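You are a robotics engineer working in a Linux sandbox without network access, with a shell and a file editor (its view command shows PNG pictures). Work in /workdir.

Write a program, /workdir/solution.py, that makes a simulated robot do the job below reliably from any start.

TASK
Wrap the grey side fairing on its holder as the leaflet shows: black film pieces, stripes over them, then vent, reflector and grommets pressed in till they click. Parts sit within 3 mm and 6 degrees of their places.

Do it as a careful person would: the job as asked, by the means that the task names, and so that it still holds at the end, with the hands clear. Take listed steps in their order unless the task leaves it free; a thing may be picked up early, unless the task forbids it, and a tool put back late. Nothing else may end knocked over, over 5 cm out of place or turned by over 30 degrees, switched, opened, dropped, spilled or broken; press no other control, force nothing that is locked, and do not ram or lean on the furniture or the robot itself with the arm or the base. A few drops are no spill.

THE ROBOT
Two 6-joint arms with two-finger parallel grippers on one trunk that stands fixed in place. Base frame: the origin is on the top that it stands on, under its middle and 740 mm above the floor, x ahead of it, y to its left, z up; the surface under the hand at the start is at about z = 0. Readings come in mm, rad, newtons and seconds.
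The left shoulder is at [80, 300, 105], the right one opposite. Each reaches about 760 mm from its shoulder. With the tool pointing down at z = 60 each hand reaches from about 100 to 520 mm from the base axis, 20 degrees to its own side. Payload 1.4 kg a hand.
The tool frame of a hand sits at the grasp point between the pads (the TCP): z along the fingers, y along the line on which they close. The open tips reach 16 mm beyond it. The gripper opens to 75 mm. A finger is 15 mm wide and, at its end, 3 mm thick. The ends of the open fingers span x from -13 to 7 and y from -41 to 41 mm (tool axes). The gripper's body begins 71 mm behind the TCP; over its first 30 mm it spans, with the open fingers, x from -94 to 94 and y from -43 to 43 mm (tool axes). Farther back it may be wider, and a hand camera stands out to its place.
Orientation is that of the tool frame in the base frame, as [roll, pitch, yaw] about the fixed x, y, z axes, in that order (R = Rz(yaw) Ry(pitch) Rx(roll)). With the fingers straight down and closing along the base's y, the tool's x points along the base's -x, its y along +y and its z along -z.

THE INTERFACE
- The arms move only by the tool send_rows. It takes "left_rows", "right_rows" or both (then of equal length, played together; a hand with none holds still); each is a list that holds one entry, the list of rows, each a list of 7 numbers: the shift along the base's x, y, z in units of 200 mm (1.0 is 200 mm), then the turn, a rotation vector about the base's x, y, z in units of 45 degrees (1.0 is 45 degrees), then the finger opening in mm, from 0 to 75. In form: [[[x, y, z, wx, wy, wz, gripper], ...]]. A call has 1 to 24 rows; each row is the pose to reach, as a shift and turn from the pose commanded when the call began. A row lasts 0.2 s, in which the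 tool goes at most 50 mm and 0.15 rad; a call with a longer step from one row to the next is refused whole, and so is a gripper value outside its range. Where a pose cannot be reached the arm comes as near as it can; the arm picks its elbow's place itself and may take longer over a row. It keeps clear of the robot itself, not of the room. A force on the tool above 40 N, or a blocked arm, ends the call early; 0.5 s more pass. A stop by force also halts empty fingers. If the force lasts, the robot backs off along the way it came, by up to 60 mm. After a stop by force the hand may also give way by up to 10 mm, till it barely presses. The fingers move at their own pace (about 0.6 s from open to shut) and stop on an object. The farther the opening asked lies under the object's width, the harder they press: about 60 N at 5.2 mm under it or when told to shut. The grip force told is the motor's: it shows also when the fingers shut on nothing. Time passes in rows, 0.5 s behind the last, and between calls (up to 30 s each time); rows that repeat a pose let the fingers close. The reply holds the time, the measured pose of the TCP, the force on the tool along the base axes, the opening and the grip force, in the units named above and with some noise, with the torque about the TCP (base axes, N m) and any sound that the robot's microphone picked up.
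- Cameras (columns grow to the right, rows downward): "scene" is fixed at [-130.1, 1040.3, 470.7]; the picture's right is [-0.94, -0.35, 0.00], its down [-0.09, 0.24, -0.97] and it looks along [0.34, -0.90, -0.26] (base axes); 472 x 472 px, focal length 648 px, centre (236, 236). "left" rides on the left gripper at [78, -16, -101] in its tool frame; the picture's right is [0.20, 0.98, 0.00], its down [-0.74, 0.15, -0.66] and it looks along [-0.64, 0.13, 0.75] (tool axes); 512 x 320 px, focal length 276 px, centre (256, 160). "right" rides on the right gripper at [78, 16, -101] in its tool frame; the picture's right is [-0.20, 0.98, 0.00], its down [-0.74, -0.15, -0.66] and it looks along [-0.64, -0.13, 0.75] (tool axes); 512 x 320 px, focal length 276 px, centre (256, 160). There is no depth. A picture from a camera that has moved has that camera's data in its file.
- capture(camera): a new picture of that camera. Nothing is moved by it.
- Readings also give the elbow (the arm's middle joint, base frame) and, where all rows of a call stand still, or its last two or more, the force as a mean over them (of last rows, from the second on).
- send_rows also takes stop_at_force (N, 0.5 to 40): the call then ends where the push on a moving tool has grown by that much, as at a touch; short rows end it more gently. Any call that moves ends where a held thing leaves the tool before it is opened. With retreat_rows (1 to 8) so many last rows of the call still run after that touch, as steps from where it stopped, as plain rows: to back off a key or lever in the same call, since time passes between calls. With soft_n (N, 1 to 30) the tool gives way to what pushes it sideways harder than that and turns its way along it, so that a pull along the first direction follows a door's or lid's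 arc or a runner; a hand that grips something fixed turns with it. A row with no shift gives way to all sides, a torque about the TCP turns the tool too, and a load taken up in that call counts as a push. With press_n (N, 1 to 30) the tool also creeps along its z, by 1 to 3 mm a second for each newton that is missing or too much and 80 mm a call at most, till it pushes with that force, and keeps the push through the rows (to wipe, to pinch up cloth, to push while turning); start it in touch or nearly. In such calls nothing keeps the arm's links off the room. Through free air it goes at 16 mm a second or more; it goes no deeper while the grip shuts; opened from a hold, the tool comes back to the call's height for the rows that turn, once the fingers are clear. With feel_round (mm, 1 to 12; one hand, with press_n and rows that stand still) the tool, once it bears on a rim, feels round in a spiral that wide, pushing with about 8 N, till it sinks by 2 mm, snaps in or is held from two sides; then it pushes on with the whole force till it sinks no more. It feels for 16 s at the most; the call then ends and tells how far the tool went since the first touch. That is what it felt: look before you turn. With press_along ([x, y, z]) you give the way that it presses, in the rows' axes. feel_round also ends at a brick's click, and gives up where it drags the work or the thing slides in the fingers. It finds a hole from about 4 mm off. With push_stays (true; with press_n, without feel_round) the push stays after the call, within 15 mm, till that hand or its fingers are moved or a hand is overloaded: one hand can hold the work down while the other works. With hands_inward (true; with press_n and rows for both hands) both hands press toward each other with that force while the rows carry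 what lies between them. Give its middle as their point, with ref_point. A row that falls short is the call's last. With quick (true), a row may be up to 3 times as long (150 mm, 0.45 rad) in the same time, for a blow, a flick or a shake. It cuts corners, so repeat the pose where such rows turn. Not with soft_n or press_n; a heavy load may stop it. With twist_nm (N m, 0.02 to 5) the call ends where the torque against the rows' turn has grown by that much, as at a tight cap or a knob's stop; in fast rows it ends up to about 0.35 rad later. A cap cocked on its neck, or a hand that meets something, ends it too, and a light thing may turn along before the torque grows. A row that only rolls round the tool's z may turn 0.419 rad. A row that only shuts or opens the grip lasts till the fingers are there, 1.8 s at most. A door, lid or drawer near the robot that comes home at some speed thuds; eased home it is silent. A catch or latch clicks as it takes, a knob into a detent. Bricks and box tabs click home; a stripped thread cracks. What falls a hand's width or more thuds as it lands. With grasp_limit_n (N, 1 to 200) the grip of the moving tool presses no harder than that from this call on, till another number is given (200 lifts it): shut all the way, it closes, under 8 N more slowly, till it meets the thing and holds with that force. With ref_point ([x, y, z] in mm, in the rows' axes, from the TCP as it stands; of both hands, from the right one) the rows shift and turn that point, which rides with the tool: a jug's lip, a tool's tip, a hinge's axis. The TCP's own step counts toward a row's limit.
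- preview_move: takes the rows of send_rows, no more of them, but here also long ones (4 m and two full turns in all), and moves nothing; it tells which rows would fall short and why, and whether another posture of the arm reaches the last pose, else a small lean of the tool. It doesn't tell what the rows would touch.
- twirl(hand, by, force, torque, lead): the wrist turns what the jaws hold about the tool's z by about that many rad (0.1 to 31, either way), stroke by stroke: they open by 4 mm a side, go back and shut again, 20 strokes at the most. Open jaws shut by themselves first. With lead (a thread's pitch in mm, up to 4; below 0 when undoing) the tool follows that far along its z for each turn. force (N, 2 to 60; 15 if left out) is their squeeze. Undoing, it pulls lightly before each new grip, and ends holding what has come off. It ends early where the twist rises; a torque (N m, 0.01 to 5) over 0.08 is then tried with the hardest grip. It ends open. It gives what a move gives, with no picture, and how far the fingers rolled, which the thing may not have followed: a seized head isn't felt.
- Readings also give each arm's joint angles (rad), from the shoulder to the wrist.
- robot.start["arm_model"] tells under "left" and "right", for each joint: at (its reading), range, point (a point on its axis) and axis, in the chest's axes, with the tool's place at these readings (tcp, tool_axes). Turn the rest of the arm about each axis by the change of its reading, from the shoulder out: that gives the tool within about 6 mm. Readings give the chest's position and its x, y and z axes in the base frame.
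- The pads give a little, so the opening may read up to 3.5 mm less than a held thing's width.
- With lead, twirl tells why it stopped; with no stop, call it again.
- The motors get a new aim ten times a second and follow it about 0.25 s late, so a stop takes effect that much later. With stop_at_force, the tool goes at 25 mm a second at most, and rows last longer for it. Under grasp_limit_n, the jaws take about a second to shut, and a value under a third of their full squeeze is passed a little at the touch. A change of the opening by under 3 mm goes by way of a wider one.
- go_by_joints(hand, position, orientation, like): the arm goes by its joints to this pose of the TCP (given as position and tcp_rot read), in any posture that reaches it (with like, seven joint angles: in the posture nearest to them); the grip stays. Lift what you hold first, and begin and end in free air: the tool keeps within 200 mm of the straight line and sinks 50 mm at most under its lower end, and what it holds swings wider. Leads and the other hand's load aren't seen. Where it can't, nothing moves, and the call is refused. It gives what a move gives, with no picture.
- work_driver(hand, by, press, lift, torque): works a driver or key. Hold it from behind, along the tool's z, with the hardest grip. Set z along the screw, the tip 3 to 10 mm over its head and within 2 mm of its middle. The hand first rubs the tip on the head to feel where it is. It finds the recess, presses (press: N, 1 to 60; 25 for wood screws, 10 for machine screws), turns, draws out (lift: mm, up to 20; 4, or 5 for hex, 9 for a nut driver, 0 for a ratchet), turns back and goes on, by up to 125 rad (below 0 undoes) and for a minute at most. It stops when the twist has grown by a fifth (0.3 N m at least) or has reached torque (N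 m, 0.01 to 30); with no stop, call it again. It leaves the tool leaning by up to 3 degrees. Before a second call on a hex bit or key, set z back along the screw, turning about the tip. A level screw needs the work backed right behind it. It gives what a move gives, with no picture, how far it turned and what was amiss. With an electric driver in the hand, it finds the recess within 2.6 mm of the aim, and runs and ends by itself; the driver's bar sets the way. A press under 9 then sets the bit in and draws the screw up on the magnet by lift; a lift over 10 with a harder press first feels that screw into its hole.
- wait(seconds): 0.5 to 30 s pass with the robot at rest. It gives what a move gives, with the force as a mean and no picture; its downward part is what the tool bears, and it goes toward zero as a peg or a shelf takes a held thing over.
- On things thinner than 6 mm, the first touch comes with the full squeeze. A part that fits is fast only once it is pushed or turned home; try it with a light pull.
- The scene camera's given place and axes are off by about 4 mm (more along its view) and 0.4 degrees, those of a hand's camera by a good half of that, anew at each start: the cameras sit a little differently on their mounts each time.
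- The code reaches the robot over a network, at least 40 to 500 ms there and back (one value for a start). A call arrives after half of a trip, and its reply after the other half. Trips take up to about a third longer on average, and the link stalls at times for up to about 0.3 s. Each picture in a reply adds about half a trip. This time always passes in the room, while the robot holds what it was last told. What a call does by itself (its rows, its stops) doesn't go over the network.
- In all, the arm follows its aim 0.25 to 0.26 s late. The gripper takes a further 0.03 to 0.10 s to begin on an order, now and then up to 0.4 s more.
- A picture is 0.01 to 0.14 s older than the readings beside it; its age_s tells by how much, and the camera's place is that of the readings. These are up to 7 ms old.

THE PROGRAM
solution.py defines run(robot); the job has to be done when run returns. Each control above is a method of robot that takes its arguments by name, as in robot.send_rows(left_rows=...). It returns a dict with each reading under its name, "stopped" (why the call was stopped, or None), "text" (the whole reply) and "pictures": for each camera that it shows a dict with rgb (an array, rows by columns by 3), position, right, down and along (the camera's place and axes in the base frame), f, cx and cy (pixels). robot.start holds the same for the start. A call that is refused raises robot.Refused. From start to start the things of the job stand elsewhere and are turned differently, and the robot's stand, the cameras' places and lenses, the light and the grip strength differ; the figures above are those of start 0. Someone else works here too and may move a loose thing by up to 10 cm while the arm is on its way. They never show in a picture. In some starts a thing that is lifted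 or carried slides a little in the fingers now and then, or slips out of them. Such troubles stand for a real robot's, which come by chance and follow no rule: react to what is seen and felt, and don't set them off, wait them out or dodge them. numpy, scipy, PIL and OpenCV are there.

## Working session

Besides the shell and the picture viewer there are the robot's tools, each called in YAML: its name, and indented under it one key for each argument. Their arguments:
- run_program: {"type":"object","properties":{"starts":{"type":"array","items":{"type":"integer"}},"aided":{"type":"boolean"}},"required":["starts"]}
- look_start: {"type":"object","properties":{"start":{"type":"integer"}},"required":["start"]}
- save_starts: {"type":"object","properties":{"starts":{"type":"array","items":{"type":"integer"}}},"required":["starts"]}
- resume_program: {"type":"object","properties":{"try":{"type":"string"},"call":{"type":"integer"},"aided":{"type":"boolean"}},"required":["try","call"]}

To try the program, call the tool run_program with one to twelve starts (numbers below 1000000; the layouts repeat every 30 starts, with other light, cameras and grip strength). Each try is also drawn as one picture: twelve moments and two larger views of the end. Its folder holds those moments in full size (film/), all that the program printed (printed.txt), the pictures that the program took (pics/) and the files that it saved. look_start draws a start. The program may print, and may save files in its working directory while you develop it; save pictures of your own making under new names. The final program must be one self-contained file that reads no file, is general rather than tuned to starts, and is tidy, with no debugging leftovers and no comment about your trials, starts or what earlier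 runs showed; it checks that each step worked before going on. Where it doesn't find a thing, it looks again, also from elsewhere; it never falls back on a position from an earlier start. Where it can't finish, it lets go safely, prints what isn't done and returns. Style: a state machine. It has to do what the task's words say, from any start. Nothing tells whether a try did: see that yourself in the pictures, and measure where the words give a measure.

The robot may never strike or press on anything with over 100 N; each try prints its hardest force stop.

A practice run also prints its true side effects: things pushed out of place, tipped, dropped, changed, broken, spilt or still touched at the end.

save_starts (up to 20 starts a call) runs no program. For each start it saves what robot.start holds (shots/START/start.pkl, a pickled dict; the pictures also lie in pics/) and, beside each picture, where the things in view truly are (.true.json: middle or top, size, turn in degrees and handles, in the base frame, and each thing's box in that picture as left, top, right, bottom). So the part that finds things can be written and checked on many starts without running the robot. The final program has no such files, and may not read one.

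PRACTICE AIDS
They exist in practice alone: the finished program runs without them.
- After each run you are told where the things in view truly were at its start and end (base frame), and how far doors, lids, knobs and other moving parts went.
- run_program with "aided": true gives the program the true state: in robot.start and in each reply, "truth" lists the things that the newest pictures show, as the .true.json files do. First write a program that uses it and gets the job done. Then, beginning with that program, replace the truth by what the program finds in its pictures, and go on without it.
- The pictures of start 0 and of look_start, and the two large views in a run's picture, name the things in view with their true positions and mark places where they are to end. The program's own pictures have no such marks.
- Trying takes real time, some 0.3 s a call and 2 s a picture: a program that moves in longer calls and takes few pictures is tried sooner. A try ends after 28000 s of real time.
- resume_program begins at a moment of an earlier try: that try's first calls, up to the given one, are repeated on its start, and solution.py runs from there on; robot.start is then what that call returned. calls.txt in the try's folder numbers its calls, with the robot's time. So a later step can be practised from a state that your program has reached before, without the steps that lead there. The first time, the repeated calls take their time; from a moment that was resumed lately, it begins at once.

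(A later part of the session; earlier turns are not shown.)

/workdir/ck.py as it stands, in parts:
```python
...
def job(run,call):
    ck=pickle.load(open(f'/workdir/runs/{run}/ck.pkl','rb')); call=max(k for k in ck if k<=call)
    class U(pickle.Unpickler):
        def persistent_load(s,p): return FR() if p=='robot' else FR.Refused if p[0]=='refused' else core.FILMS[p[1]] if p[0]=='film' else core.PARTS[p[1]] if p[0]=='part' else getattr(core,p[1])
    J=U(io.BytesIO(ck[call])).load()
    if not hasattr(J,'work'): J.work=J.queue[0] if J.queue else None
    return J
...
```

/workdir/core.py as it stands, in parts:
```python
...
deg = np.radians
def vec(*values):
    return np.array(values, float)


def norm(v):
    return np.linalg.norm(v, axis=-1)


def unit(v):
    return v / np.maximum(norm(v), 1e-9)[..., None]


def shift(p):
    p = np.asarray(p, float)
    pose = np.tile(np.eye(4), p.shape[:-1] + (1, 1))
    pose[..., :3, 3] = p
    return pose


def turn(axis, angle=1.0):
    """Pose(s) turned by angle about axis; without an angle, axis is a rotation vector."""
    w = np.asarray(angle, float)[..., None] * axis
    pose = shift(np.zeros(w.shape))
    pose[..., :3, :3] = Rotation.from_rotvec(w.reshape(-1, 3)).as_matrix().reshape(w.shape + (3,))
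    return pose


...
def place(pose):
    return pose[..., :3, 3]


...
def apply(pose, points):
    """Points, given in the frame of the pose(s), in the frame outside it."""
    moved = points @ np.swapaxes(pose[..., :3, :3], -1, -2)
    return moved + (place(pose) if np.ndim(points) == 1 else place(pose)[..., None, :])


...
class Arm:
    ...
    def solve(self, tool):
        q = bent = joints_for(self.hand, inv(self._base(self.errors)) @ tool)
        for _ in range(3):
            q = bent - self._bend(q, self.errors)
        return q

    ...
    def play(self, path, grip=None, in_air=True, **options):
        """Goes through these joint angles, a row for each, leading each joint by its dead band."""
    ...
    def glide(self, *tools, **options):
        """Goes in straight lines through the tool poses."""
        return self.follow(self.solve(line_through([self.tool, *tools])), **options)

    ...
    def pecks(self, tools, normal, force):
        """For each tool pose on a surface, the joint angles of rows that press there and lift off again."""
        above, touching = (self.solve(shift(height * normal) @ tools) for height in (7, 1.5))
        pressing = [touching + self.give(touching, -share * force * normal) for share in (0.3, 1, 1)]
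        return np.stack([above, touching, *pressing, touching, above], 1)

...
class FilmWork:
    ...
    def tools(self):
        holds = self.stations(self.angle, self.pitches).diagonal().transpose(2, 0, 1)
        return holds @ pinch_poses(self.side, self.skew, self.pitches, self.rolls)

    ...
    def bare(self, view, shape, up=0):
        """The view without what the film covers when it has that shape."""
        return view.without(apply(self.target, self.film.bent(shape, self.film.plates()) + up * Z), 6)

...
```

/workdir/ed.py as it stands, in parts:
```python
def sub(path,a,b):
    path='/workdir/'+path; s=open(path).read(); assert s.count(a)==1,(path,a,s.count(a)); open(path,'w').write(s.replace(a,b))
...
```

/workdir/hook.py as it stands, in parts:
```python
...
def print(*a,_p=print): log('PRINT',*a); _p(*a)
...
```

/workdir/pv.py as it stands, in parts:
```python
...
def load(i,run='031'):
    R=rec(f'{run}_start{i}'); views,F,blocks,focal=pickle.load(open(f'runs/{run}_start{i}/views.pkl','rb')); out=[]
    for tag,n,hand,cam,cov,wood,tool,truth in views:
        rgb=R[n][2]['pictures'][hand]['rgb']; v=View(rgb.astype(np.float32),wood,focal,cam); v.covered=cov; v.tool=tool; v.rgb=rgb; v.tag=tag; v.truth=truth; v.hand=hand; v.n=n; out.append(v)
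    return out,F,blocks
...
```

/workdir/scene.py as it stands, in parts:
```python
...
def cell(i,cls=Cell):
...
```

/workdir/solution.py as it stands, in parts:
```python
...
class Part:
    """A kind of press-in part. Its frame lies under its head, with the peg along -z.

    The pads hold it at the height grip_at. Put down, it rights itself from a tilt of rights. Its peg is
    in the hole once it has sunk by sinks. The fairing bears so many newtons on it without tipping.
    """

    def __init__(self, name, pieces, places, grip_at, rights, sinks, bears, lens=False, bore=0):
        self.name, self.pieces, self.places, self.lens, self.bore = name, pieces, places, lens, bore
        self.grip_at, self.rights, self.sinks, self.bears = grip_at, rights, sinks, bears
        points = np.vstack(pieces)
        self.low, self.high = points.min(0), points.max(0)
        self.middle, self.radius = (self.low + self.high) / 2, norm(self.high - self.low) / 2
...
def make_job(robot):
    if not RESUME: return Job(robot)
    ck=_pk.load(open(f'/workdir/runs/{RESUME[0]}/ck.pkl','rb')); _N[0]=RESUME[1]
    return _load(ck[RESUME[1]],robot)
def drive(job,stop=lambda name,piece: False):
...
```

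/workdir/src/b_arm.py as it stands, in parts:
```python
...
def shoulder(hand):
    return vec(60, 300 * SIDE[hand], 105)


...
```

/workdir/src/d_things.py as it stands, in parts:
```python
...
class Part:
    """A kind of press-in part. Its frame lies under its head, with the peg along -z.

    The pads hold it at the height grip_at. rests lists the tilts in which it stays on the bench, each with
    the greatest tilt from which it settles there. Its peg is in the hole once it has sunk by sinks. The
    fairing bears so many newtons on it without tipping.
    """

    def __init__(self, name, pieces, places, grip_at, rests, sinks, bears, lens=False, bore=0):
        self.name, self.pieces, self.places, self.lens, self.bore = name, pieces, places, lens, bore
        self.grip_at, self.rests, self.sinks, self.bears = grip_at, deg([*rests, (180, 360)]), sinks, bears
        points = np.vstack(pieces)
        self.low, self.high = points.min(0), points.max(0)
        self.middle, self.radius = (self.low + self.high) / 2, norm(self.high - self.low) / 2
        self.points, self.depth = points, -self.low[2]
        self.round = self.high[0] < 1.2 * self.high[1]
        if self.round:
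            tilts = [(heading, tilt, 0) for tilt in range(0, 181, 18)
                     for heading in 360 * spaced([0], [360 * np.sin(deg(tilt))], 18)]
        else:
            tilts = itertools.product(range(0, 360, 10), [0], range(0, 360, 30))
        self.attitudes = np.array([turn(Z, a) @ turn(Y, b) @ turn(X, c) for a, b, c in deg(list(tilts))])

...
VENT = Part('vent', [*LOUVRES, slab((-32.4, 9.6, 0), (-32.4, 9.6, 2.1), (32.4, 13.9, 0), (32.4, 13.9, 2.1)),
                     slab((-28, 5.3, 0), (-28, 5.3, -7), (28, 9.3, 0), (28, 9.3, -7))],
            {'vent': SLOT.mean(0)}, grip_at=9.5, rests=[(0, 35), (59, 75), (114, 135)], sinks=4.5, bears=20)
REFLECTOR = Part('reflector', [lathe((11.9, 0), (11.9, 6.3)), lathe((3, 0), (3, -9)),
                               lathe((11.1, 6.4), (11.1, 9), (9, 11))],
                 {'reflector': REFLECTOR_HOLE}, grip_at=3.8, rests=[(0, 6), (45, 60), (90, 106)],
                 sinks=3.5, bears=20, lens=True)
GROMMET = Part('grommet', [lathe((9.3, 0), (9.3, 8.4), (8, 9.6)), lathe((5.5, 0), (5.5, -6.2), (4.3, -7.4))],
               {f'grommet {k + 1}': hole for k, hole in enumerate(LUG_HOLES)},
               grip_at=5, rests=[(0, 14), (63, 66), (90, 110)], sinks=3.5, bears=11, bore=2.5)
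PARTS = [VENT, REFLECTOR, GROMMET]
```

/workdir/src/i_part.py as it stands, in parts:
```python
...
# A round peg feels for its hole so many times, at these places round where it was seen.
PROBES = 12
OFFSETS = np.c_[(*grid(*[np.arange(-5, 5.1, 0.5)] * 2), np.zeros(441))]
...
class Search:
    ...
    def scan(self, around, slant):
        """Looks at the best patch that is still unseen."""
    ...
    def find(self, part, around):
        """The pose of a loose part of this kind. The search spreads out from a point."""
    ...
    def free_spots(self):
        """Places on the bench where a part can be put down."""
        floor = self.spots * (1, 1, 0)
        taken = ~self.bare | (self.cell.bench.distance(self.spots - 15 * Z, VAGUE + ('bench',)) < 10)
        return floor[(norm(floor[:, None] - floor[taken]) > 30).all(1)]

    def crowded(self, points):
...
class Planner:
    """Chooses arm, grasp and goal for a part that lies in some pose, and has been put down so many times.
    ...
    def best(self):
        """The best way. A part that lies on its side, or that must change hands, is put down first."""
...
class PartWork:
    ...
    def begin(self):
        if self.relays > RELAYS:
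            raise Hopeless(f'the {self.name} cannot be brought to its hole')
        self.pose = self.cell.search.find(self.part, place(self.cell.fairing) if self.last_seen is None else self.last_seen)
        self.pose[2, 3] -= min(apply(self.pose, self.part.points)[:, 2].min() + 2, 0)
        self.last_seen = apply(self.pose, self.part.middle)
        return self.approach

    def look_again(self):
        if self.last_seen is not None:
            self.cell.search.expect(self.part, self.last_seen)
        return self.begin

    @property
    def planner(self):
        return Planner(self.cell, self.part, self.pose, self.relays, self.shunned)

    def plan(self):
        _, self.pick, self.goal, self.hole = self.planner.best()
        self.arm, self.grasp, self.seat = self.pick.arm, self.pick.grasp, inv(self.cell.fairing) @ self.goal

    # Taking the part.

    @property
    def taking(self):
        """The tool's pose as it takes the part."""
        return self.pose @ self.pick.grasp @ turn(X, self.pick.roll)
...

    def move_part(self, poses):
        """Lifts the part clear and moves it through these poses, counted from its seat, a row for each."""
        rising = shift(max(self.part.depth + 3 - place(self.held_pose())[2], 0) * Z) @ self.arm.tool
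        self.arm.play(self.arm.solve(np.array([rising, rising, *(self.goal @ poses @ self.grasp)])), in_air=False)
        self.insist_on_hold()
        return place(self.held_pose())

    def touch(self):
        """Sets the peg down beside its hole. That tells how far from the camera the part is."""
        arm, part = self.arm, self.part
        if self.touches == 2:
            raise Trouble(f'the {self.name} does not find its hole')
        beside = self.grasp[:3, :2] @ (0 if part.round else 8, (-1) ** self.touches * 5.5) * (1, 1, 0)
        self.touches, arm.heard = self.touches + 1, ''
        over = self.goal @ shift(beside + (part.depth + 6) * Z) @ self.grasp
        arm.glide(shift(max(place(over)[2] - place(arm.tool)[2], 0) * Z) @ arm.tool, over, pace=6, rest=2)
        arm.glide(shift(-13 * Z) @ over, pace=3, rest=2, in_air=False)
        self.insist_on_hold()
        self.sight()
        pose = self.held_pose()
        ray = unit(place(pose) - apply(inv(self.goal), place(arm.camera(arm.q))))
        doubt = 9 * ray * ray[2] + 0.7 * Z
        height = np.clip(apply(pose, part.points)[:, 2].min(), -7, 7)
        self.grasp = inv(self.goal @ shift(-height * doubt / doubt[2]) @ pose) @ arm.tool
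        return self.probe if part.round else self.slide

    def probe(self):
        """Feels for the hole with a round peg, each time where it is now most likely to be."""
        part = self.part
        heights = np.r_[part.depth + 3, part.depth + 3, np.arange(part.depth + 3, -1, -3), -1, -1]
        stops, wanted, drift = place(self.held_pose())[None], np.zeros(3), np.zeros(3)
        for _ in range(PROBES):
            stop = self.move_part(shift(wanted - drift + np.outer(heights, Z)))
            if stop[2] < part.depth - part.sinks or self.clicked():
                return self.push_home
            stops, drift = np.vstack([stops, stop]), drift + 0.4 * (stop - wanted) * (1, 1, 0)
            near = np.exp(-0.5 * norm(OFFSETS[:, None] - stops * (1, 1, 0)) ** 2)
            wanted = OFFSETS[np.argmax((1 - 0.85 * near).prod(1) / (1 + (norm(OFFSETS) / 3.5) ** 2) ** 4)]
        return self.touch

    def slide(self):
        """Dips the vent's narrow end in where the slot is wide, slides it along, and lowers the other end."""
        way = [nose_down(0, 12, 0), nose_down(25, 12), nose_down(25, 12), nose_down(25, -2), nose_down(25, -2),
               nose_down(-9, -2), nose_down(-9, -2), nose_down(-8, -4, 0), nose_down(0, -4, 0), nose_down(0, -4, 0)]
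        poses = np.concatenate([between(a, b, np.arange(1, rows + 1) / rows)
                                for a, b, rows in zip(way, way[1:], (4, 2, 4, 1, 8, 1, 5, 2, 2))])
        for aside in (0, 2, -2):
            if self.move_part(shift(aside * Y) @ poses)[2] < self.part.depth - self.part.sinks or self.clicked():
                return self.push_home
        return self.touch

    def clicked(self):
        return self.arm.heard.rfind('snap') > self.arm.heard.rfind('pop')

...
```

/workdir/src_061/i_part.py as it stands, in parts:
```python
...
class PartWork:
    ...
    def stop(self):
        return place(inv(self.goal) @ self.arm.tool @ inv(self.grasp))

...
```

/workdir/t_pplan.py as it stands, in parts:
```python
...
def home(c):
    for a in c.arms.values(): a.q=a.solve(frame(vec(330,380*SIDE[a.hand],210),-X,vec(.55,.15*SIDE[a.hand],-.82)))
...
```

```bash
cd /workdir && grep -n -B6 -A10 feel_round src_032/i_p*.py | head -50; grep -h -i -E "  ! " runs/032*/log.txt | cut -c1-330 | head -24
```

```text
270-                  (2, 2, 1.5, 0.003, 0.003, 0.006), (7, 5, 3, 2))
271-        if fit.found >= 20 and fit.share > 0.5:
272-            self.goal = fit.pose @ inv(cell.fairing) @ self.goal
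273-        over = shift((part.depth + 3) * Z) @ self.goal @ self.grasp
274-        arm.glide(over, pace=6, rest=2)
275-        arm.settle(over, 0.8)
276:        arm.push(-Z, 10, feel_round=4)
277-        arm.push(-Z, CLICK_FORCE)
278-        arm.relax()
279-        self.let_go(self.opening(self.grasp) - 6)
280-        return self.press
281-
282-    def press(self):
283-        """Presses on the part with the shut fingertips until it clicks."""
284-        arm = self.arm
285-        tools = arm.fingertips_on(apply(self.goal, self.part.high * Z)[None], Z)
286-        if tools is None:
[72]   ! send_rows ['right_rows'] the right tool went since the first touch: [0.3, -0.2, -0.3]
[109]   ! send_rows ['right_rows'] the right tool went since the first touch: [0.3, 0.1, 0.0]
[135]   ! send_rows ['right_rows'] the right tool went since the first touch: [-0.6, -1.8, -3.5] | stopped in row 6 (right hand): it sank and bears again, or is held from two sides; the commanded pose is now the measured one
[83]   ! send_rows ['left_rows'] the left tool went since the first touch: [0.3, -0.9, -2.2]
[87]   ! send_rows ['left_rows'] stopped in row 4 (left hand): the force on the tool passed its limit at 40 N (the readings are from after the stop); the commanded pose is now the measured one
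[90]   ! send_rows ['left_rows'] stopped in row 5 (left hand): the held thing left the tool; the commanded pose is now the measured one
[114]   ! send_rows ['left_rows'] the left tool went since the first touch: [12.2, -15.7, -10.6] | stopped in row 6 (left hand): it sank and bears again, or is held from two sides; the commanded pose is now the measured one
[147]   ! send_rows ['right_rows'] the right tool went since the first touch: [0.1, -0.6, -1.1] | heard: snap | stopped in row 6 (right hand): it sank and bears again, or is held from two sides; the commanded pose is now the measured one
[150]   ! send_rows ['right_rows'] heard: pop
[158]   ! send_rows ['right_rows'] heard: thud
[93]   ! send_rows ['right_rows'] the right tool went since the first touch: [2.5, 0.1, -7.5] | heard: snap | stopped in row 6 (right hand): it sank and bears again, or is held from two sides; the commanded pose is now the measured one
[95]   ! send_rows ['right_rows'] heard: pop
[123]   ! send_rows ['right_rows'] the right tool went since the first touch: [0.3, -0.3, -0.7]
[126]   ! send_rows ['right_rows'] stopped in row 1 (right hand): the force on the tool passed its limit at 40 N (the readings are from after the stop); the commanded pose is now the measured one
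[152]   ! send_rows ['right_rows'] the right tool went since the first touch: [0.4, -0.2, -0.4]
[154]   ! send_rows ['right_rows'] stopped in row 2 (right hand): the force on the tool passed its limit at 40 N (the readings are from after the stop); the commanded pose is now the measured one
[179]   ! send_rows ['right_rows'] the right tool went since the first touch: [-0.2, -0.3, 0.0]
[181]   ! send_rows ['right_rows'] stopped in row 2 (right hand): the force on the tool passed its limit at 40 N (the readings are from after the stop); the commanded pose is now the measured one
```

```bash
cd /workdir
python3 - <<'E'
from ed import *
p='src/i_part.py'
sub(p,"PROBES = 12","PROBES = 20")
sub(p,'''        arm.glide(shift(max(place(over)[2] - place(arm.tool)[2], 0) * Z) @ arm.tool, over, pace=6, rest=2)
''','''        arm.glide(shift(max(place(over)[2] - place(arm.tool)[2], 0) * Z) @ arm.tool, shift(self.run_up) @ over, over,
                  pace=6, rest=2)
''')
sub(p,'''    def move_part(self, poses):''','''    @property
    def run_up(self):
        """From where the hand comes before it goes down, so that the play in its joints is always the same."""
        return 5 * unit(np.cross(Z, place(self.goal) - shoulder(self.arm.hand)))

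    def move_part(self, poses):''')
sub(p,'''        self.arm.play(self.arm.solve(np.array([rising, rising, *(self.goal @ poses @ self.grasp)])), in_air=False)
''','''        tools = self.goal @ poses @ self.grasp
        self.arm.play(self.arm.solve(np.array([rising, rising, *[shift(self.run_up) @ tools[0]] * 2, *tools])),
                      in_air=False)
''')
sub(p,'''            if stop[2] < part.depth - part.sinks or self.clicked():''','''            if stop[2] < np.median(stops[:, 2]) - 1.8 or self.clicked():''')
sub(p,'''            wanted = OFFSETS[np.argmax((1 - 0.85 * near).prod(1) / (1 + (norm(OFFSETS) / 3.5) ** 2) ** 4)]''','''            likely = (1 + (norm(OFFSETS) / (2 + 2 * self.touches)) ** 2) ** -4
            wanted = OFFSETS[np.argmax(likely * (1 - 0.85 * near).prod(1))]''')
sub(p,"[2] < self.part.depth - self.part.sinks or","[2] < 2.5 or")
p='src/d_things.py'
sub(p,''' Its peg is in the hole once it has sunk by sinks. The
    fairing bears so many newtons on it without tipping.''',''' The fairing bears so many newtons on it without tipping.''')
sub(p,'grip_at, rests, sinks, bears, lens','grip_at, rests, bears, lens')
sub(p,'self.grip_at, self.rests, self.sinks, self.bears = grip_at, deg([*rests, (180, 360)]), sinks, bears','self.grip_at, self.rests, self.bears = grip_at, deg([*rests, (180, 360)]), bears')
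sub(p,", sinks=4.5,",",")
sub(p,",\n                 sinks=3.5, bears=20",", bears=20")
sub(p,", sinks=3.5,",",")
E
python3 build.py; cat > t_plie.py <<'E'
from t_pplan import *
def chain(c,part,pose):
    out=''
    for k in range(6):
        t=time.time()
        try: w=Planner(c,part,pose,k).best()
        except Trouble: return out+'FAIL'
        tilt=np.arccos(np.clip(w.goal[2,2],-1,1))
        out+='%s c%.0f/%.0f l%.0f'%(w.pick.arm.hand[0],w.pick.cost,w.cost,np.degrees(w.pick.lean))
        if w.hole: return out+' IN'
        out+=' t%.0f %s %.0fs> '%(np.degrees(tilt),place(w.goal)[:2].round().astype(int),time.time()-t)
        rest=part.rests[np.argmax(tilt<part.rests[:,1]+1e-6),0]; ax=np.cross(Z,w.goal[:3,2])
        A=shift(-place(w.goal))@w.goal
        if norm(ax)>1e-6: A=turn(unit(ax),rest-tilt)@A
        pose=shift(place(w.goal)*(1,1,0)-apply(A,part.points)[:,2].min()*Z)@A
    return out+'LOOP'
if __name__=='__main__':
  CASES=((8,GROMMET,(286,-414),90,range(0,360,90)),(2,REFLECTOR,(288,290),180,(0,)),(4,REFLECTOR,(281,158),45,(0,120,240)),(4,REFLECTOR,(530,-150),90,(0,90)),(26,VENT,(433,-16),59,(90,270)),(26,VENT,(230,160),114,(0,)),(26,VENT,(230,160),180,(0,)),(8,GROMMET,(530,-100),180,(0,)))
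  for i,part,p,tilt,hs in CASES[int(sys.argv[1])::2]:
    c=cell(i); c.search.bare[:]=True; home(c)
    for h in hs:
        A=turn(Z,deg(h))@turn(Y if part.round else X,deg(tilt)); pose=shift(vec(*p,-apply(A,part.points)[:,2].min()))@A
        print(i,part.name,tilt,h,chain(c,part,pose),flush=True)
  import ck,core
  for r,k in (('062_start23',292),('062_start26',57),('062_start1',233),('062_start27',174))[int(sys.argv[1])::2]:
    J=ck.job(r,k); w=J.work; print(r,J.cell.search.bare.sum(),chain(J.cell,w.part,w.pose))
E
python3 t_plie.py 0 > /tmp/a1.txt 2>&1 & python3 t_plie.py 1 >/tmp/a2.txt 2>&1; wait; cat /tmp/a1.txt /tmp/a2.txt
```

```text
8 grommet 90 0 r c0/19 l-95 t63 [170 -80] 3s> l c2/3 l25 IN
8 grommet 90 90 r c0/17 l75 t63 [ 290 -420] 5s> r c2/2 l25 IN
8 grommet 90 180 r c0/17 l75 t63 [ 290 -420] 4s> r c2/2 l25 IN
8 grommet 90 270 r c0/17 l-80 t63 [ 290 -360] 5s> r c2/2 l25 IN
4 reflector 45 0 l c0/17 l-55 t45 [270 180] 3s> r c2/3 l5 IN
4 reflector 45 120 l c2/3 l5 IN
4 reflector 45 240 r c2/3 l5 IN
26 vent 59 90 r c0/22 l-65 t18 [170   0] 2s> l c0/-0 l0 IN
26 vent 59 270 r c1/20 l30 t0 [ 270 -180] 1s> r c0/1 l-10 IN
26 vent 180 0 l c22/52 l135 t114 [170 160] 7s> l c2/27 l-80 t33 [170  40] 5s> l c0/-0 l0 IN
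062_start23 739 r c64/65 l-20 IN
062_start1 382 r c1/24 l85 t63 [ 170 -140] 4s> r c1/4 l35 IN
2 reflector 180 0 l c3/49 l-145 t98 [290 280] 5s> l c0/20 l85 t50 [250 340] 4s> l c1/3 l10 IN
4 reflector 90 0 r c0/24 l-105 t58 [190   0] 2s> l c2/3 l5 IN
4 reflector 90 90 r c1/21 l-85 t45 [190   0] 3s> l c1/3 l10 IN
26 vent 114 0 l c23/53 l125 t114 [170 160] 3s> l c2/27 l-80 t33 [170 160] 4s> l c0/-0 l0 IN
8 grommet 180 0 r c11/49 l-155 t108 [170  40] 3s> l c1/17 l-75 t63 [170  40] 5s> r c2/2 l25 IN
062_start26 60 FAIL
062_start27 345 r c1/20 l80 t63 [ 230 -240] 3s> r c2/3 l25 IN
```

```bash
cd /workdir && cat src/h_film.py
```

```text
# ------------------------------------------------------------------------------ sticking films

PITCHES, ROLLS = grid(deg(np.arange(10, 71, 5)), deg([0, -12, 12, -24, 24]))
SKEWS = deg(np.arange(-60, 61, 5))
BEFORE_TAB = shift(-24 * Z)
# As the fingers shut they draw back, so that the lower one lifts the tab's end on an arc of this radius.
SCOOP = 29
# A film is peeled at one of these angles to its liner.
PEEL_ANGLES = deg([70, 90])
ROCKING = deg([7, -7, 9, -9, 12, -12, 14, -14])
# The stations of the holding hand.
PINCHING, STARTED, PEELED, RAISED, HANGING, TRAILING, RESTING, LYING = range(8)
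# The tab's heights at the last four, as shares of the way from resting to hanging free or to lying flat.
SHARES = (1, 0.5, 0, -1)
# A broad film creeps back this far as it is let go.
CREEP = 0.7
CLINGING_SLOPE = deg(2.5)
PRESS = 6


def pinch_poses(side, skew, pitches, rolls):
    """The tool on a tab, in the film's axes: its pads slope down toward the film by the pitch."""
    return turn(Y, pitches) @ turn(X, rolls) @ turn(Z, skew) @ frame(np.zeros(3), side * Y, X)


def pinch_opening(pitch):
    return 2 * SCOOP * np.sin(np.minimum(pitch + deg(15), deg(72)))


def scooping(side, skew, opening):
    """From the pinch to where the tool is when the fingers are that far open, in the tool's frame."""
    beyond = SCOOP - np.sqrt(SCOOP ** 2 - (opening / 2) ** 2) + 0.05 * opening
    return shift(np.multiply.outer(beyond, vec(-side * np.sin(skew), 0, np.cos(skew))))


def cheapest_chain(costs, changes):
    """Picks a column in each row of costs; changes[k, i, j] is the price of going on from column i to j."""
    total, choices = costs[0], []
    for row, change in zip(costs[1:], changes):
        options = total[:, None] + change
        choices.append(options.argmin(0))
        total = options.min(0) + row
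    chain = [total.argmin()]
    for choice in reversed(choices):
        chain.append(choice[chain[-1]])
    return total.min(), chain[::-1]


class FilmWork:
    """The states that take one film from its liner to the fairing. Each returns the next state.

    One arm holds the film's tab. The other, the helper, watches it land and pins it down.
    """

    def __init__(self, cell, film):
        self.cell, self.film, self.name = cell, film, film.name
        self.holder = cell.arms[film.hand]
        self.helper = self.holder.other
        self.angle = self.side = self.skew = self.pitches = self.rolls = None
        self.offset, self.share, self.looks = np.zeros(3), 1, 0
        self.fairing = self.shape = self.waiting = None
        self.on_liner = film.on_liner

    def begin(self):
        return self.approach

    def recovery(self, state):
        """The state to go on with after trouble in that state."""
        return {self.pinch: self.find_again, self.peel: self.find_again,
                self.land: self.lift, self.steer: self.lift}.get(state, state)

    def give_up(self, state):
        """Lays a film that hangs from the hand back on its liner, and lets go."""
        arm = self.holder
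        if state in (self.carry, self.land, self.steer, self.lift):
            tools = self.tools()
            self.bring(tools[RAISED])
            arm.glide(*tools[RAISED::-1], pace=10)
        arm.set_grip(AJAR)
        arm.glide(arm.tool @ BEFORE_TAB, pace=6)

    @property
    def target(self):
        return self.cell.fairing @ self.film.target

    @property
    def lying(self):
        """The film's pose on the fairing, as last seen."""
        x, y, heading = self.shape[:3]
        return self.film.target @ shift([x, y, 0]) @ turn(Z, heading)

    # Planning.

    def natural(self, pitch, share):
        """The shape that the film should have at that height. Its far end trails in from beyond its place."""
        film = self.film
        height = np.interp(share, (-1, 0, 1), film.heights(pitch))
        ahead = (4 + 0.08 * film.free) * max(share, 0) + CREEP * film.broad
        return np.r_[ahead, 0, 0, 0, film.droop(pitch, height)]

    def stations(self, angle, pitches):
        """The hold on the film at each station, for each pitch."""
        film = self.film
        tab = self.cell.blocks[film.hand] @ self.on_liner @ shift(film.hold)
        pinch = tab @ shift(film.hinge * ((1 - np.cos(pitches))[..., None] * X + np.sin(pitches)[..., None] * Z))
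        slope = vec(1 - np.cos(angle), 0, np.sin(angle))
        peel = [tab @ shift(way) for way in (34 * slope, (film.free + 12) * slope, (film.free + 12) * slope + 16 * Z)]
        lay = [self.target @ shift([film.bent(self.natural(pitch, share), film.hold) + 16 * Z * (share == 1)
                                    for pitch in pitches]) for share in SHARES]
        return np.array(np.broadcast_arrays(pinch, *peel, *lay))

    def drawn_back(self, tools, pitches):
        """Where the holder may go when it has let go: back along the tab, straight or aslant."""
        return np.array([shift(apply(turn(Y, pitches), aside * Y - 22 * X) @ self.target[:3, :3].T) @ tools
                         for aside in (0, -12, 12)])

    def plan(self):
        """Chooses how the tab is pinched, and how the fingers lean at each station."""
        arm = self.holder
        liking = abs(PITCHES - deg(37)) / deg([10, 100, 100, 100, 60, 40, 20, 20])[:, None]
        liking[PINCHING] += np.where(PITCHES < deg(24), np.inf, np.maximum(PITCHES - deg(45), 0) / deg(2))
        liking += (ROLLS / deg(12)) ** 2 * vec(2, 1.5, 0.7, 0.2, 0.7, 1e9, 1e9, 1e9)[:, None]
        change = 2 * (PITCHES[:, None] - PITCHES) ** 2 + 2 * (ROLLS[:, None] - ROLLS) ** 2
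        stations = {angle: self.stations(angle, PITCHES) for angle in PEEL_ANGLES}
        best = (1e9, None)
        for price, angle, skew, side in sorted(((skew / deg(25)) ** 2 + 6 * (angle != PEEL_ANGLES[0]), angle, skew, side)
                                               for angle in PEEL_ANGLES for skew in SKEWS for side in (1, -1)):
            if price > best[0]:
                break
            tools = stations[angle] @ pinch_poses(side, skew, PITCHES, ROLLS)
            costs = liking + arm.strain(tools.reshape(-1, 4, 4), SHUT).reshape(liking.shape)
            for away in (scooping(side, skew, pinch_opening(PITCHES)), BEFORE_TAB):
                costs[PINCHING] += arm.strain(tools[PINCHING] @ away, pinch_opening(deg(35)))
            costs[LYING] += np.min([arm.strain(away, AJAR) for away in self.drawn_back(tools[LYING], PITCHES)], 0)
            for rock in ROCKING[2:4] if self.film.broad else ():
                rocked = stations[angle][PINCHING] @ shift(10 * Z) @ pinch_poses(side, skew, PITCHES, ROLLS + rock)
                costs[PINCHING] += np.minimum(arm.strain(rocked, SHUT), 8) / 2
            cost, chain = cheapest_chain(costs, change * vec(1, 1, 1, 1, 1, 3, 30)[:, None, None])
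            if cost + price < best[0]:
                best = cost + price, (angle, side, skew, PITCHES[chain], ROLLS[chain])
        if best[1] is None:
            raise Trouble(f'the {arm.hand} arm cannot bring the {self.name} to its place')
        self.angle, self.side, self.skew, self.pitches, self.rolls = best[1]

    def tools(self):
        holds = self.stations(self.angle, self.pitches).diagonal().transpose(2, 0, 1)
        return holds @ pinch_poses(self.side, self.skew, self.pitches, self.rolls)

    def attitude(self, share):
        return [np.interp(share, SHARES[::-1], angles[:RAISED:-1]) for angles in (self.pitches, self.rolls)]

    def expected(self, share):
        return self.natural(self.attitude(share)[0], share)

    def over_facet(self, share, up=0):
        """The holder's tool pose at that height over the facet, with all that has been corrected."""
        hold = self.film.bent(self.expected(share), self.film.hold)
        return self.target @ shift(hold + self.offset + up * Z) @ pinch_poses(self.side, self.skew, *self.attitude(share))

    # Taking the film.

    def see_block(self, spread):
        """Brings the block's pose up to date with the holder's camera; tells whether it was found."""
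        arm, cell = self.holder, self.cell
        fit = fit_block(arm.snap(), cell.blocks[arm.hand], cell.films_on(arm.hand), spread)
        if fit is not None:
            cell.set_block(arm.hand, fit.pose)
        return fit is not None

    def approach(self):
        """Brings the open fingers before the tab, and makes sure where it is."""
        self.cell.park(self.helper)
        for _ in range(3):
            self.plan()
            self.holder.travel(self.tools()[PINCHING] @ BEFORE_TAB, pinch_opening(self.pitches[PINCHING]), rest=2)
            if self.see_block(2 * NEARLY_KNOWN):
                return self.pinch
            self.cell.find_block(self.holder)
        raise Trouble(f'the {self.name} is not to be seen on its liner')

    def pinch(self):
        arm = self.holder
        arm.glide(self.tools()[PINCHING] @ shift(-20 * Z), self.tools()[PINCHING], pace=8, rest=2)
        self.see_block(NEARLY_KNOWN)
        pinch = self.tools()[PINCHING]
        way = pinch @ scooping(self.side, self.skew, np.linspace(arm.grip, 4, 11))
        arm.glide(way[0], pace=5, rest=2)
        arm.play(arm.solve(way[1:]), 4, gradually=True)
        arm.settle(pinch, 1.2, 2)
        arm.set_grip(SHUT)
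        return self.peel

    def rock_loose(self, tool):
        """Rocks the tab from side to side under a light pull, for a harder one would tip the block."""
        arm, pads = self.holder, pinch_poses(self.side, self.skew, 0, 0)
        for angle in ROCKING:
            rocked = tool @ inv(pads) @ turn(X, angle) @ pads
            if np.isfinite(arm.strain(rocked[None], SHUT)[0]):
                arm.follow(arm.solve(rocked[None]), pace=10, rest=1, in_air=False)
                if norm(arm.lag()) < 3:
                    return True
        return False

    def peel(self):
        """Lifts the plate behind the tab straight up first, for pushed along itself it would jam."""
        arm, tools = self.holder, self.tools()
        upward = shift(self.cell.blocks[arm.hand][:3, :3] @ vec(4, 0, 11))
        lifted = upward @ tools[PINCHING]
        way = np.vstack([line_through([tools[PINCHING], lifted]), between(lifted, tools[STARTED], np.arange(1, 11) / 10),
                         line_through(tools[STARTED:RAISED + 1])])
        rocked = False
        for part in np.split(way, [3, 4, 5, 6, 8, 10, 13, 16]):
            arm.follow(arm.solve(part), pace=6 if len(part) <= 3 else 10, in_air=False)
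            if norm(arm.lag()) > 5.5 and np.isfinite(arm.strain(part[-1:], SHUT)[0]):
                rocked = True
                if not self.rock_loose(part[-1]) and norm(arm.lag()) > 16:
                    arm.glide(tools[PINCHING], pace=4, in_air=False)
                    self.let_go(tools[PINCHING] @ BEFORE_TAB)
                    raise Trouble(f'the {self.name} does not come off its liner')
        if rocked:
            self.straighten()
        view = arm.snap().without(apply(arm.tool, self.hanging(self.film.plates())), 5)
        points = apply(self.on_liner, self.film.spots(4, 3))
        points = apply(self.cell.blocks[arm.hand], points[points[:, 0] > LINER[0, 0] + 3])
        points = points[view.shows(points)]
        if len(points) > 5 and (whiteness(*view.colours(view.project(points))) > 0).mean() < 0.45:
            raise Trouble(f'the {self.name} is still on its liner')
        return self.carry

    def straighten(self):
        """Rocking leaves a broad film bent at the fingertips till they ease. A long one would swing round."""
        if self.film.broad:
            self.holder.set_grip(3)
            self.holder.set_grip(SHUT)

    def find_again(self):
        """Sees how the film lies on its liner after it was missed or lost."""
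        view, block = self.cell.find_block(self.holder)
        edges = Edges.polygon(self.film.outline, self.film.kind, 3)
        x, y, heading = grid([0, -12, 12], [0, -12, 12], deg([0, -12, 12]))
        fit = max((Fit([view], lambda v, pose: edges, guess, (8, 8, 0.01, 1e-4, 1e-4, 0.15), (10, 7, 5, 3, 2))
                   for guess in block @ self.on_liner @ shift(np.c_[x, y, 0 * x]) @ turn(Z, heading)),
                  key=lambda fit: fit.found)
        if fit.share < 0.55:
            raise Trouble(f'the {self.name} is not on its liner')
        self.on_liner = inv(block) @ fit.pose
        return self.approach

    def hanging(self, points):
        """Where points of the film are, in the tool's frame, when it hangs from the raised hand."""
        film, pitch = self.film, self.pitches[RAISED]
        shape = np.r_[0, 0, 0, 0, film.droop(pitch)]
        return apply(inv(pinch_poses(self.side, self.skew, pitch, self.rolls[RAISED])),
                     film.bent(shape, points) - film.bent(shape, film.hold))

    def bring(self, tool):
        with self.holder.carrying(self.hanging(np.outer(self.film.joints[1:], X)), 8):
            self.holder.travel(tool, pace=25, rest=4)

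    def carry(self):
        arm = self.holder
        self.bring(self.over_facet(1, 16))
        self.cell.sight_fairing(arm, self.bare(arm.snap(), self.expected(1), 16))
        return self.land

    # Putting it in its place.

    def bare(self, view, shape, up=0):
        """The view without what the film covers when it has that shape."""
        return view.without(apply(self.target, self.film.bent(shape, self.film.plates()) + up * Z), 6)

    def measure(self, view, expected):
        """Sees which shape the film has on the fairing; tells whether it was found."""
        film, cell = self.film, self.cell
        fit = fit_fairing(self.bare(view, expected), self.fairing, cell.done, 2 * NEARLY_KNOWN, (7, 5, 3, 2, 2))
        if fit is not None:
            self.fairing = fit.pose
        elif self.fairing is cell.fairing:
            return False
        shape = fit_film(view, film, self.fairing @ film.target, expected)
        if shape is not None:
            self.shape = shape
        return shape is not None

    def watch(self, *shapes):
        """Finds a place from where the helper sees the film in these shapes; tells whether it has the first."""
        film, target = self.film, self.target
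        outline = Edges.polygon(film.outline, film.kind, 10).points
        points = np.vstack([apply(target, film.bent(shape, outline[outline[:, 0] > film.held + 6]) + 2 * Z)
                            for shape in shapes])
        for aside in (0.15 * X, 0.6 * X, -0.3 * X, 0.15 * X - 0.5 * target[:3, 0]):
            view = self.helper.look_at(points, 200, aside - 0.45 * target[:3, 0] - target[:3, 2])
            self.fairing = self.cell.fairing
            if view is not None and self.measure(view, shapes[0]):
                return True
        return False

    def land(self):
        """Trails the film's far end onto the fairing."""
        self.share, self.looks, self.shape = 0.35, 0, None
        way = [self.over_facet(1, 16), *map(self.over_facet, (1, 0.9, 0.75, 0.55, self.share))]
        self.holder.claim = list(self.holder.solve(np.array([way[0], self.over_facet(0), self.over_facet(-1)])))
        self.holder.glide(*way, pace=8, rest=2, in_air=False)
        return self.steer

    def lift(self):
        """Lifts the film off the fairing, to land it anew."""
        self.holder.glide(*map(self.over_facet, (0.55, 0.75, 0.9, 1)), self.over_facet(1, 16), pace=8, rest=2)
        self.straighten()
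        return self.land

    def tab_astray(self, expected):
        return self.film.bent(self.shape, self.film.hold) - self.film.bent(expected, self.film.hold)

    def steer(self):
        """Slides the film's far end about until the helper sees that the film will lie in its place."""
        expected = self.expected(self.share)
        if not (self.shape is not None and self.measure(self.helper.snap(), expected)
                or self.watch(expected, self.expected(-1))):
            raise Trouble(f'the {self.name} is not to be seen on the fairing')
        astray, heading = self.shape[:2] - expected[:2], self.shape[2]
        if self.share == 0 and max(norm(astray), abs(heading) / deg(1.8)) < 0.7 + 0.07 * self.looks:
            return self.lower
        self.looks += 1
        if self.looks > 30:
            raise Trouble(f'the {self.name} will not go to its place')
        self.offset[:2] -= astray * (1 if norm(astray) > 4 or self.share else 0.6)
        self.offset[2] = np.clip(self.offset[2] - 0.5 * self.tab_astray(expected)[2], -4, 4)
        if abs(heading) > deg(0.9):
            self.turn_hand(-heading, expected)
        if norm(astray) < 4 and abs(heading) < deg(3 + 0.1 * self.looks):
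            self.share = 0
        # Coming from above each time takes up the joints' play in the way that the last descent will.
        _, resting, hanging = self.film.heights(self.pitches[RESTING])
        above = self.over_facet(min(self.share + 7 / (hanging - resting), 0.7))
        self.holder.glide(above, self.over_facet(self.share), pace=5, rest=2, in_air=False)
        return self.steer

    def lower(self):
        """Lets the film down step by step. Its far end is steered till it clings; then the tab follows it."""
        lying, resting, _ = self.film.heights(self.pitches[RESTING])
        drop = 4.5 if self.shape[-1] > CLINGING_SLOPE else 22
        shares = np.linspace(self.share, max(self.share - drop / (resting - lying), -1), 4)[1:]
        self.share, expected = shares[-1], self.expected(shares[-1])
        self.holder.glide(*map(self.over_facet, shares), pace=5, rest=2, in_air=False)
        if not self.measure(self.helper.snap(), expected):
            self.shape = np.r_[self.shape[:3], expected[3:]]
        if self.share == -1:
            return self.pin
        self.offset -= self.tab_astray(np.r_[self.shape[:3], expected[3:]]) * (0.4, 0.4, 0.5)
        if self.shape[-1] > CLINGING_SLOPE:
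            self.offset[:2] -= 0.8 * (self.shape[:2] - expected[:2])
        self.offset[2] = np.clip(self.offset[2], -4, 4)
        return self.lower

    def turn_hand(self, angle, shape):
        """Turns the film about its middle, as far as the holder can follow, if need be at another pitch."""
        skew, offset, pitches, pitch = self.skew, self.offset, self.pitches, shape[4]
        ahead, down = self.film.line(shape[4:])[-1]
        for part, tilt in itertools.product((0.7, 0.35, 0), deg([0, 5, -5, 10, -10])):
            self.skew, self.pitches = skew + part * angle / np.cos(pitch), np.clip(pitches + tilt, *PITCHES[[0, -1]])
            self.offset = offset - part * angle * (ahead + down * np.tan(pitch) - self.film.length / 2) * Y
            tools = np.array([self.over_facet(share) for share in (0.35, 0, -1)])
            if part == 0 or np.isfinite(self.holder.strain(tools, SHUT, ('fairing',))).all():
                break

    # Sticking it down.

    def fingertips_on(self, arm, spots):
        """Free tool poses that set the shut fingertips on these spots of the film, or None."""
        lying = self.cell.fairing @ self.lying
        return arm.fingertips_on(apply(lying, spots), lying[:3, 2])

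    def dab(self, arm, tools):
        """Presses the film down at each of the tool poses, and stays pressing at the last."""
        normal = self.target[:3, 2]
        arm.travel(hovering(tools[0], normal), SHUT)
        arm.glide(shift(9 * normal) @ tools[0], pace=8, rest=1)
        arm.settle(shift(8 * normal) @ tools[0], 1.3, 3)
        pecks = arm.pecks(tools, normal, PRESS)
        for _ in range(len(pecks) + 2):
            some, last = pecks[:3], len(pecks) <= 3
            if arm.play(some.reshape(-1, 6)[:-2 if last else None], in_air=False):
                if last and -arm.lag() @ normal > 3:
                    return
                pecks = pecks[-1:] if last else pecks[3:]
        raise Trouble(f'the {self.name} was not pressed down')

    def lift_off(self, arm, tool):
        normal = self.target[:3, 2]
        arm.glide(tool, shift(6 * normal) @ tool, hovering(tool, normal), pace=10, rest=1)

    def pin_poses(self):
        """The helper's poses for pressing down as much of the film's far end as it reaches, or None."""
        film = self.film
        xs = film.length / 2 - np.arange(9, max(0.3 * film.free, 19), 9)
        spots = np.c_[xs, [np.mean(film.span(x)) for x in xs], 0 * xs]
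        reached = (self.fingertips_on(self.helper, spots[:count]) for count in range(len(xs), 0, -1))
        return next((tools for tools in reached if tools is not None), None)

    def pin(self):
        """The helper presses the film's far end down, and stays there while the holder lets go."""
        holder = self.holder
        aways = self.drawn_back(self.over_facet(-1), self.pitches[LYING])
        away = aways[holder.strain(aways, AJAR).argmin()]
        holder.claim = [holder.solve(away)]
        tools = self.pin_poses()
        if tools is None:
            raise Trouble(f'the {self.helper.hand} arm cannot reach the {self.name}')
        self.dab(self.helper, tools)
        self.let_go(away)
        holder.claim = []
        self.lift_off(self.helper, tools[-1])
        self.waiting = [self.film.spots(SPACING, 4.5)[::-1]]
        return self.smooth

    def let_go(self, away):
        self.holder.set_grip(AJAR)
        self.holder.glide(away, pace=6, in_air=False)

    def smooth(self):
        """Presses the film down, from its far end to its tab, as much of it as one arm reaches."""
        spots = self.waiting[0]
        for arm in (self.helper, self.holder):
            self.cell.park(arm.other)
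            tools = self.fingertips_on(arm, spots)
            if tools is not None:
                self.dab(arm, tools)
                self.lift_off(arm, tools[-1])
                del self.waiting[0]
                return self.smooth if self.waiting else self.check
        if len(spots) < 2:
            raise Trouble(f'neither arm can press the {self.name} down')
        self.waiting[:1] = np.array_split(spots, 2)
        return self.smooth

    def check(self):
        self.cell.park(self.holder)
        if not self.watch(0 * self.shape):
            self.cell.faults.append(f'the {self.name} was laid, but could not be checked')
        elif norm(self.shape[:2]) > TOLERANCE or abs(self.shape[2]) > TURN_TOLERANCE:
            self.cell.faults.append(f'the {self.name} lies {norm(self.shape[:2]):.1f} mm and '
                                    f'{np.degrees(abs(self.shape[2])):.0f} degrees off its place')
        self.cell.done[self.name] = self.lying
        return None


SPACING = 12
```

```bash
cd /workdir && python3 - <<'E'
from ed import *
p='src/i_part.py'
sub(p,'''        return floor[(norm(floor[:, None] - floor[taken]) > 30).all(1)]
''','''        for point, _, _ in self.blobs:
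            taken |= norm(self.spots - point) < 25
        return floor[(norm(floor[:, None] - floor[taken]) > 30).all(1)]

    def find_room(self):
        """Looks round till enough such places are known."""
        while self.unseen.any() and len(self.free_spots()) < 40:
            self.scan(place(self.cell.fairing) - 100 * X, 0)
''')
sub(p,'''        self.pose = self.cell.search.find(self.part, place(self.cell.fairing) if self.last_seen is None else self.last_seen)
''','''        search = self.cell.search
        search.find_room()
        self.pose = search.find(self.part, place(self.cell.fairing) if self.last_seen is None else self.last_seen)
''')
sub('src/h_film.py','''

SPACING = 12
''','')
sub('src/h_film.py','''PRESS = 6
''','''# A film is pressed down with so many newtons, at spots this far apart.
PRESS, SPACING = 6, 12
''')
open('x_all.py','w').write('''LIMITS[:]=[100,2200]
@dev
def run(robot): drive(make_job(robot))
''')
E
python3 build.py; grep -h cpu runs/062_*/log.txt runs/055_*/log.txt | tr '\n' ' '; df -h /workdir | tail -1; du -sh runs; ls -la --time-style=full-iso runs/062_start*/rec.pkl runs/062_start*/solution.py | awk '{print $5,$7,$9}' | cut -c1-70; cat smoke.py; python3 - <<'E'
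import ck
for s in (1,16,18,21,23,24,26,27,29,4,8):
    import pickle
    K=sorted(pickle.load(open(f'runs/062_start{s}/ck.pkl','rb'))); J=ck.job(f'062_start{s}',K[-1]); print(s,len(J.cell.search.free_spots()),J.cell.search.bare.sum(),end=' | ')
E
```

```text
[361] cpu 73.87672564399999 [373] cpu 72.67392105399999 [308] cpu 51.70133405 [459] cpu 78.828274576 [302] cpu 38.860017763 [329] cpu 52.063133664 [242] cpu 35.398826799 [85] cpu 42.812251282999995 [211] cpu 42.176165084000004 [144] cpu 36.146735584000005 [494] cpu 69.195771194 [330] cpu 45.646816965 [238] cpu 57.997219629 [252] cpu 89.914267185 [231] cpu 79.871397266 [237] cpu 54.289808500999996 [140] cpu 46.041616908 [145] cpu 51.886978379000006 [237] cpu 59.833378118 [257] cpu 83.579892211 [255] cpu 62.050745582999994 [243] cpu 63.693922347999994 [68] cpu 15.687385509 [91] cpu 23.823361298000002 /dev/vda        252G   11G   72G  13% /
8.5G	runs
60223605 09:50:23.464105774 runs/062_start1/rec.pkl
130275 09:37:55.751378836 runs/062_start1/solution.py
61756808 09:53:05.804098483 runs/062_start16/rec.pkl
130275 09:37:17.156642363 runs/062_start16/solution.py
49676352 09:50:00.588106801 runs/062_start18/rec.pkl
130275 09:37:59.885501642 runs/062_start18/solution.py
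83276876 09:55:36.892091698 runs/062_start2/rec.pkl
130275 09:38:22.687193912 runs/062_start2/solution.py
50154123 09:50:51.512104514 runs/062_start21/rec.pkl
130275 09:38:24.168759831 runs/062_start21/solution.py
56672340 09:50:29.940105483 runs/062_start23/rec.pkl
130275 09:38:23.229848009 runs/062_start23/solution.py
43001346 09:46:32.272116156 runs/062_start24/rec.pkl
130275 09:37:20.303158198 runs/062_start24/solution.py
19713407 09:42:51.252126082 runs/062_start26/rec.pkl
130275 09:37:22.070342492 runs/062_start26/solution.py
34521730 09:46:06.460117315 runs/062_start27/rec.pkl
130275 09:37:16.877154713 runs/062_start27/solution.py
30773761 09:44:10.700122514 runs/062_start29/rec.pkl
130275 09:37:57.912672690 runs/062_start29/solution.py
63293465 09:57:35.312086380 runs/062_start4/rec.pkl
130275 09:38:27.242144956 runs/062_start4/solution.py
52736726 09:50:02.528106714 runs/062_start8/rec.pkl
130275 09:37:58.246699809 runs/062_start8/solution.py
"""plays a recorded run's replies to solution.py (open loop) to catch plain errors"""
import os,sys,runpy,pickle,tempfile
R=pickle.load(open('/workdir/runs/%s/rec.pkl'%(sys.argv[1] if len(sys.argv)>1 else '055_start30'),'rb')); N=int(sys.argv[2]) if len(sys.argv)>2 else 12
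class Stop(BaseException): pass
class Robot:
    class Refused(Exception): pass
    start=R[0][2]; k=0
    def __getattr__(s,name):
        def call(**kw):
            s.k+=1
            if s.k>N or R[s.k][0]!=name: raise Stop
            return R[s.k][2]
        return call
d=tempfile.mkdtemp(suffix='_start0'); os.chdir(d); r=Robot()
try: runpy.run_path('/workdir/solution.py')['run'](r)
except Stop: print('smoke ok after',r.k,'calls')
1 111 382 | 16 161 521 | 18 122 406 | 21 322 622 | 23 401 739 | 24 196 506 | 26 0 60 | 27 84 345 | 29 125 417 | 4 50 314 | 8 226 634 | 
```

```bash
cd /workdir && sed -i 's/len(self.free_spots()) < 40/len(self.free_spots()) < 25/' src/i_part.py && python3 build.py && python3 build.py dev x_all.py && python3 smoke.py && cat t_fakepart.py | head -50 && (timeout 280 python3 t_fakepart.py 2>&1 | tail -15); cp -r src src_063
```

```text
smoke ok after 13 calls
from scene import *
import core
class Fake:
    class Refused(Exception): pass
    def __init__(s,i):
        s.start=pickle.load(open(f'/workdir/shots/{i}/start.pkl','rb')); s.r=dict(s.start); s.n=0; s.floor=None
    def send_rows(s,**k):
        h='left' if 'left_rows' in k else 'right'; row=np.array(k[h+'_rows'][0][-1]); a=s.cell.arms[h]; s.n+=1
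        T=a.aim.copy(); T[:3,3]+=row[:3]*200; T[:3,:3]=Rotation.from_rotvec(row[3:6]*deg(45)).as_matrix()@T[:3,:3]
        r=dict(s.r); r[h+'_position']=T[:3,3]; r[h+'_tcp_rot']=Rotation.from_matrix(T[:3,:3]).as_euler('xyz'); r[h+'_opening']=max(row[6],17); r['stopped']=None; r['text']=''; s.r=r
        if s.floor: r[h+'_position'][2]=max(T[2,3],s.floor)
        return r
    def capture(s,camera): return s.start
core.locate_part=lambda v,p,g,s:(g,True)
for i,k in ((2,0),(8,2)):
    r=Fake(i); c=cell(i); r.cell=c; c.search.bare[:]=True
    for a in c.arms.values(): a.robot=r; a.snap=lambda a=a:(lambda v:(setattr(v,'tool',a.tool),v)[1])(a.view_of(r.start['pictures'][a.hand]))
    part=PARTS[k]; t=[t for t in c.things if part.name in t['name']][0]; w=PartWork(c,part); w.pose=shift(t['centre'])@turn(Z,deg(t['yaw']))@shift(-part.middle); w.last_seen=place(w.pose)
    st=w.approach; n=0
    while st and st!=w.begin:
        print(st.__name__,r.n,end=' | '); r.floor=place(w.goal@shift(part.depth*Z)@w.grasp@TIP_TO_TCP)[2] if st==w.touch or (k==0 and st==w.slide) else None
        try: st=st()
        except Trouble as e: print(e); st=w.recovery(st)
    print()
approach 0 | take 3 | bring 9 | touch 10 | slide 12 | touch 18 | slide 20 | touch 26 | the vent does not find its hole
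put_back 26 | set_down 26 | look_again 31 | 
approach 0 | take 3 | bring 9 | touch 11 | probe 13 | push_home 14 | press 18 | check 38 | the grommet does not click
put_back 38 | set_down 38 | look_again 43 | 
```

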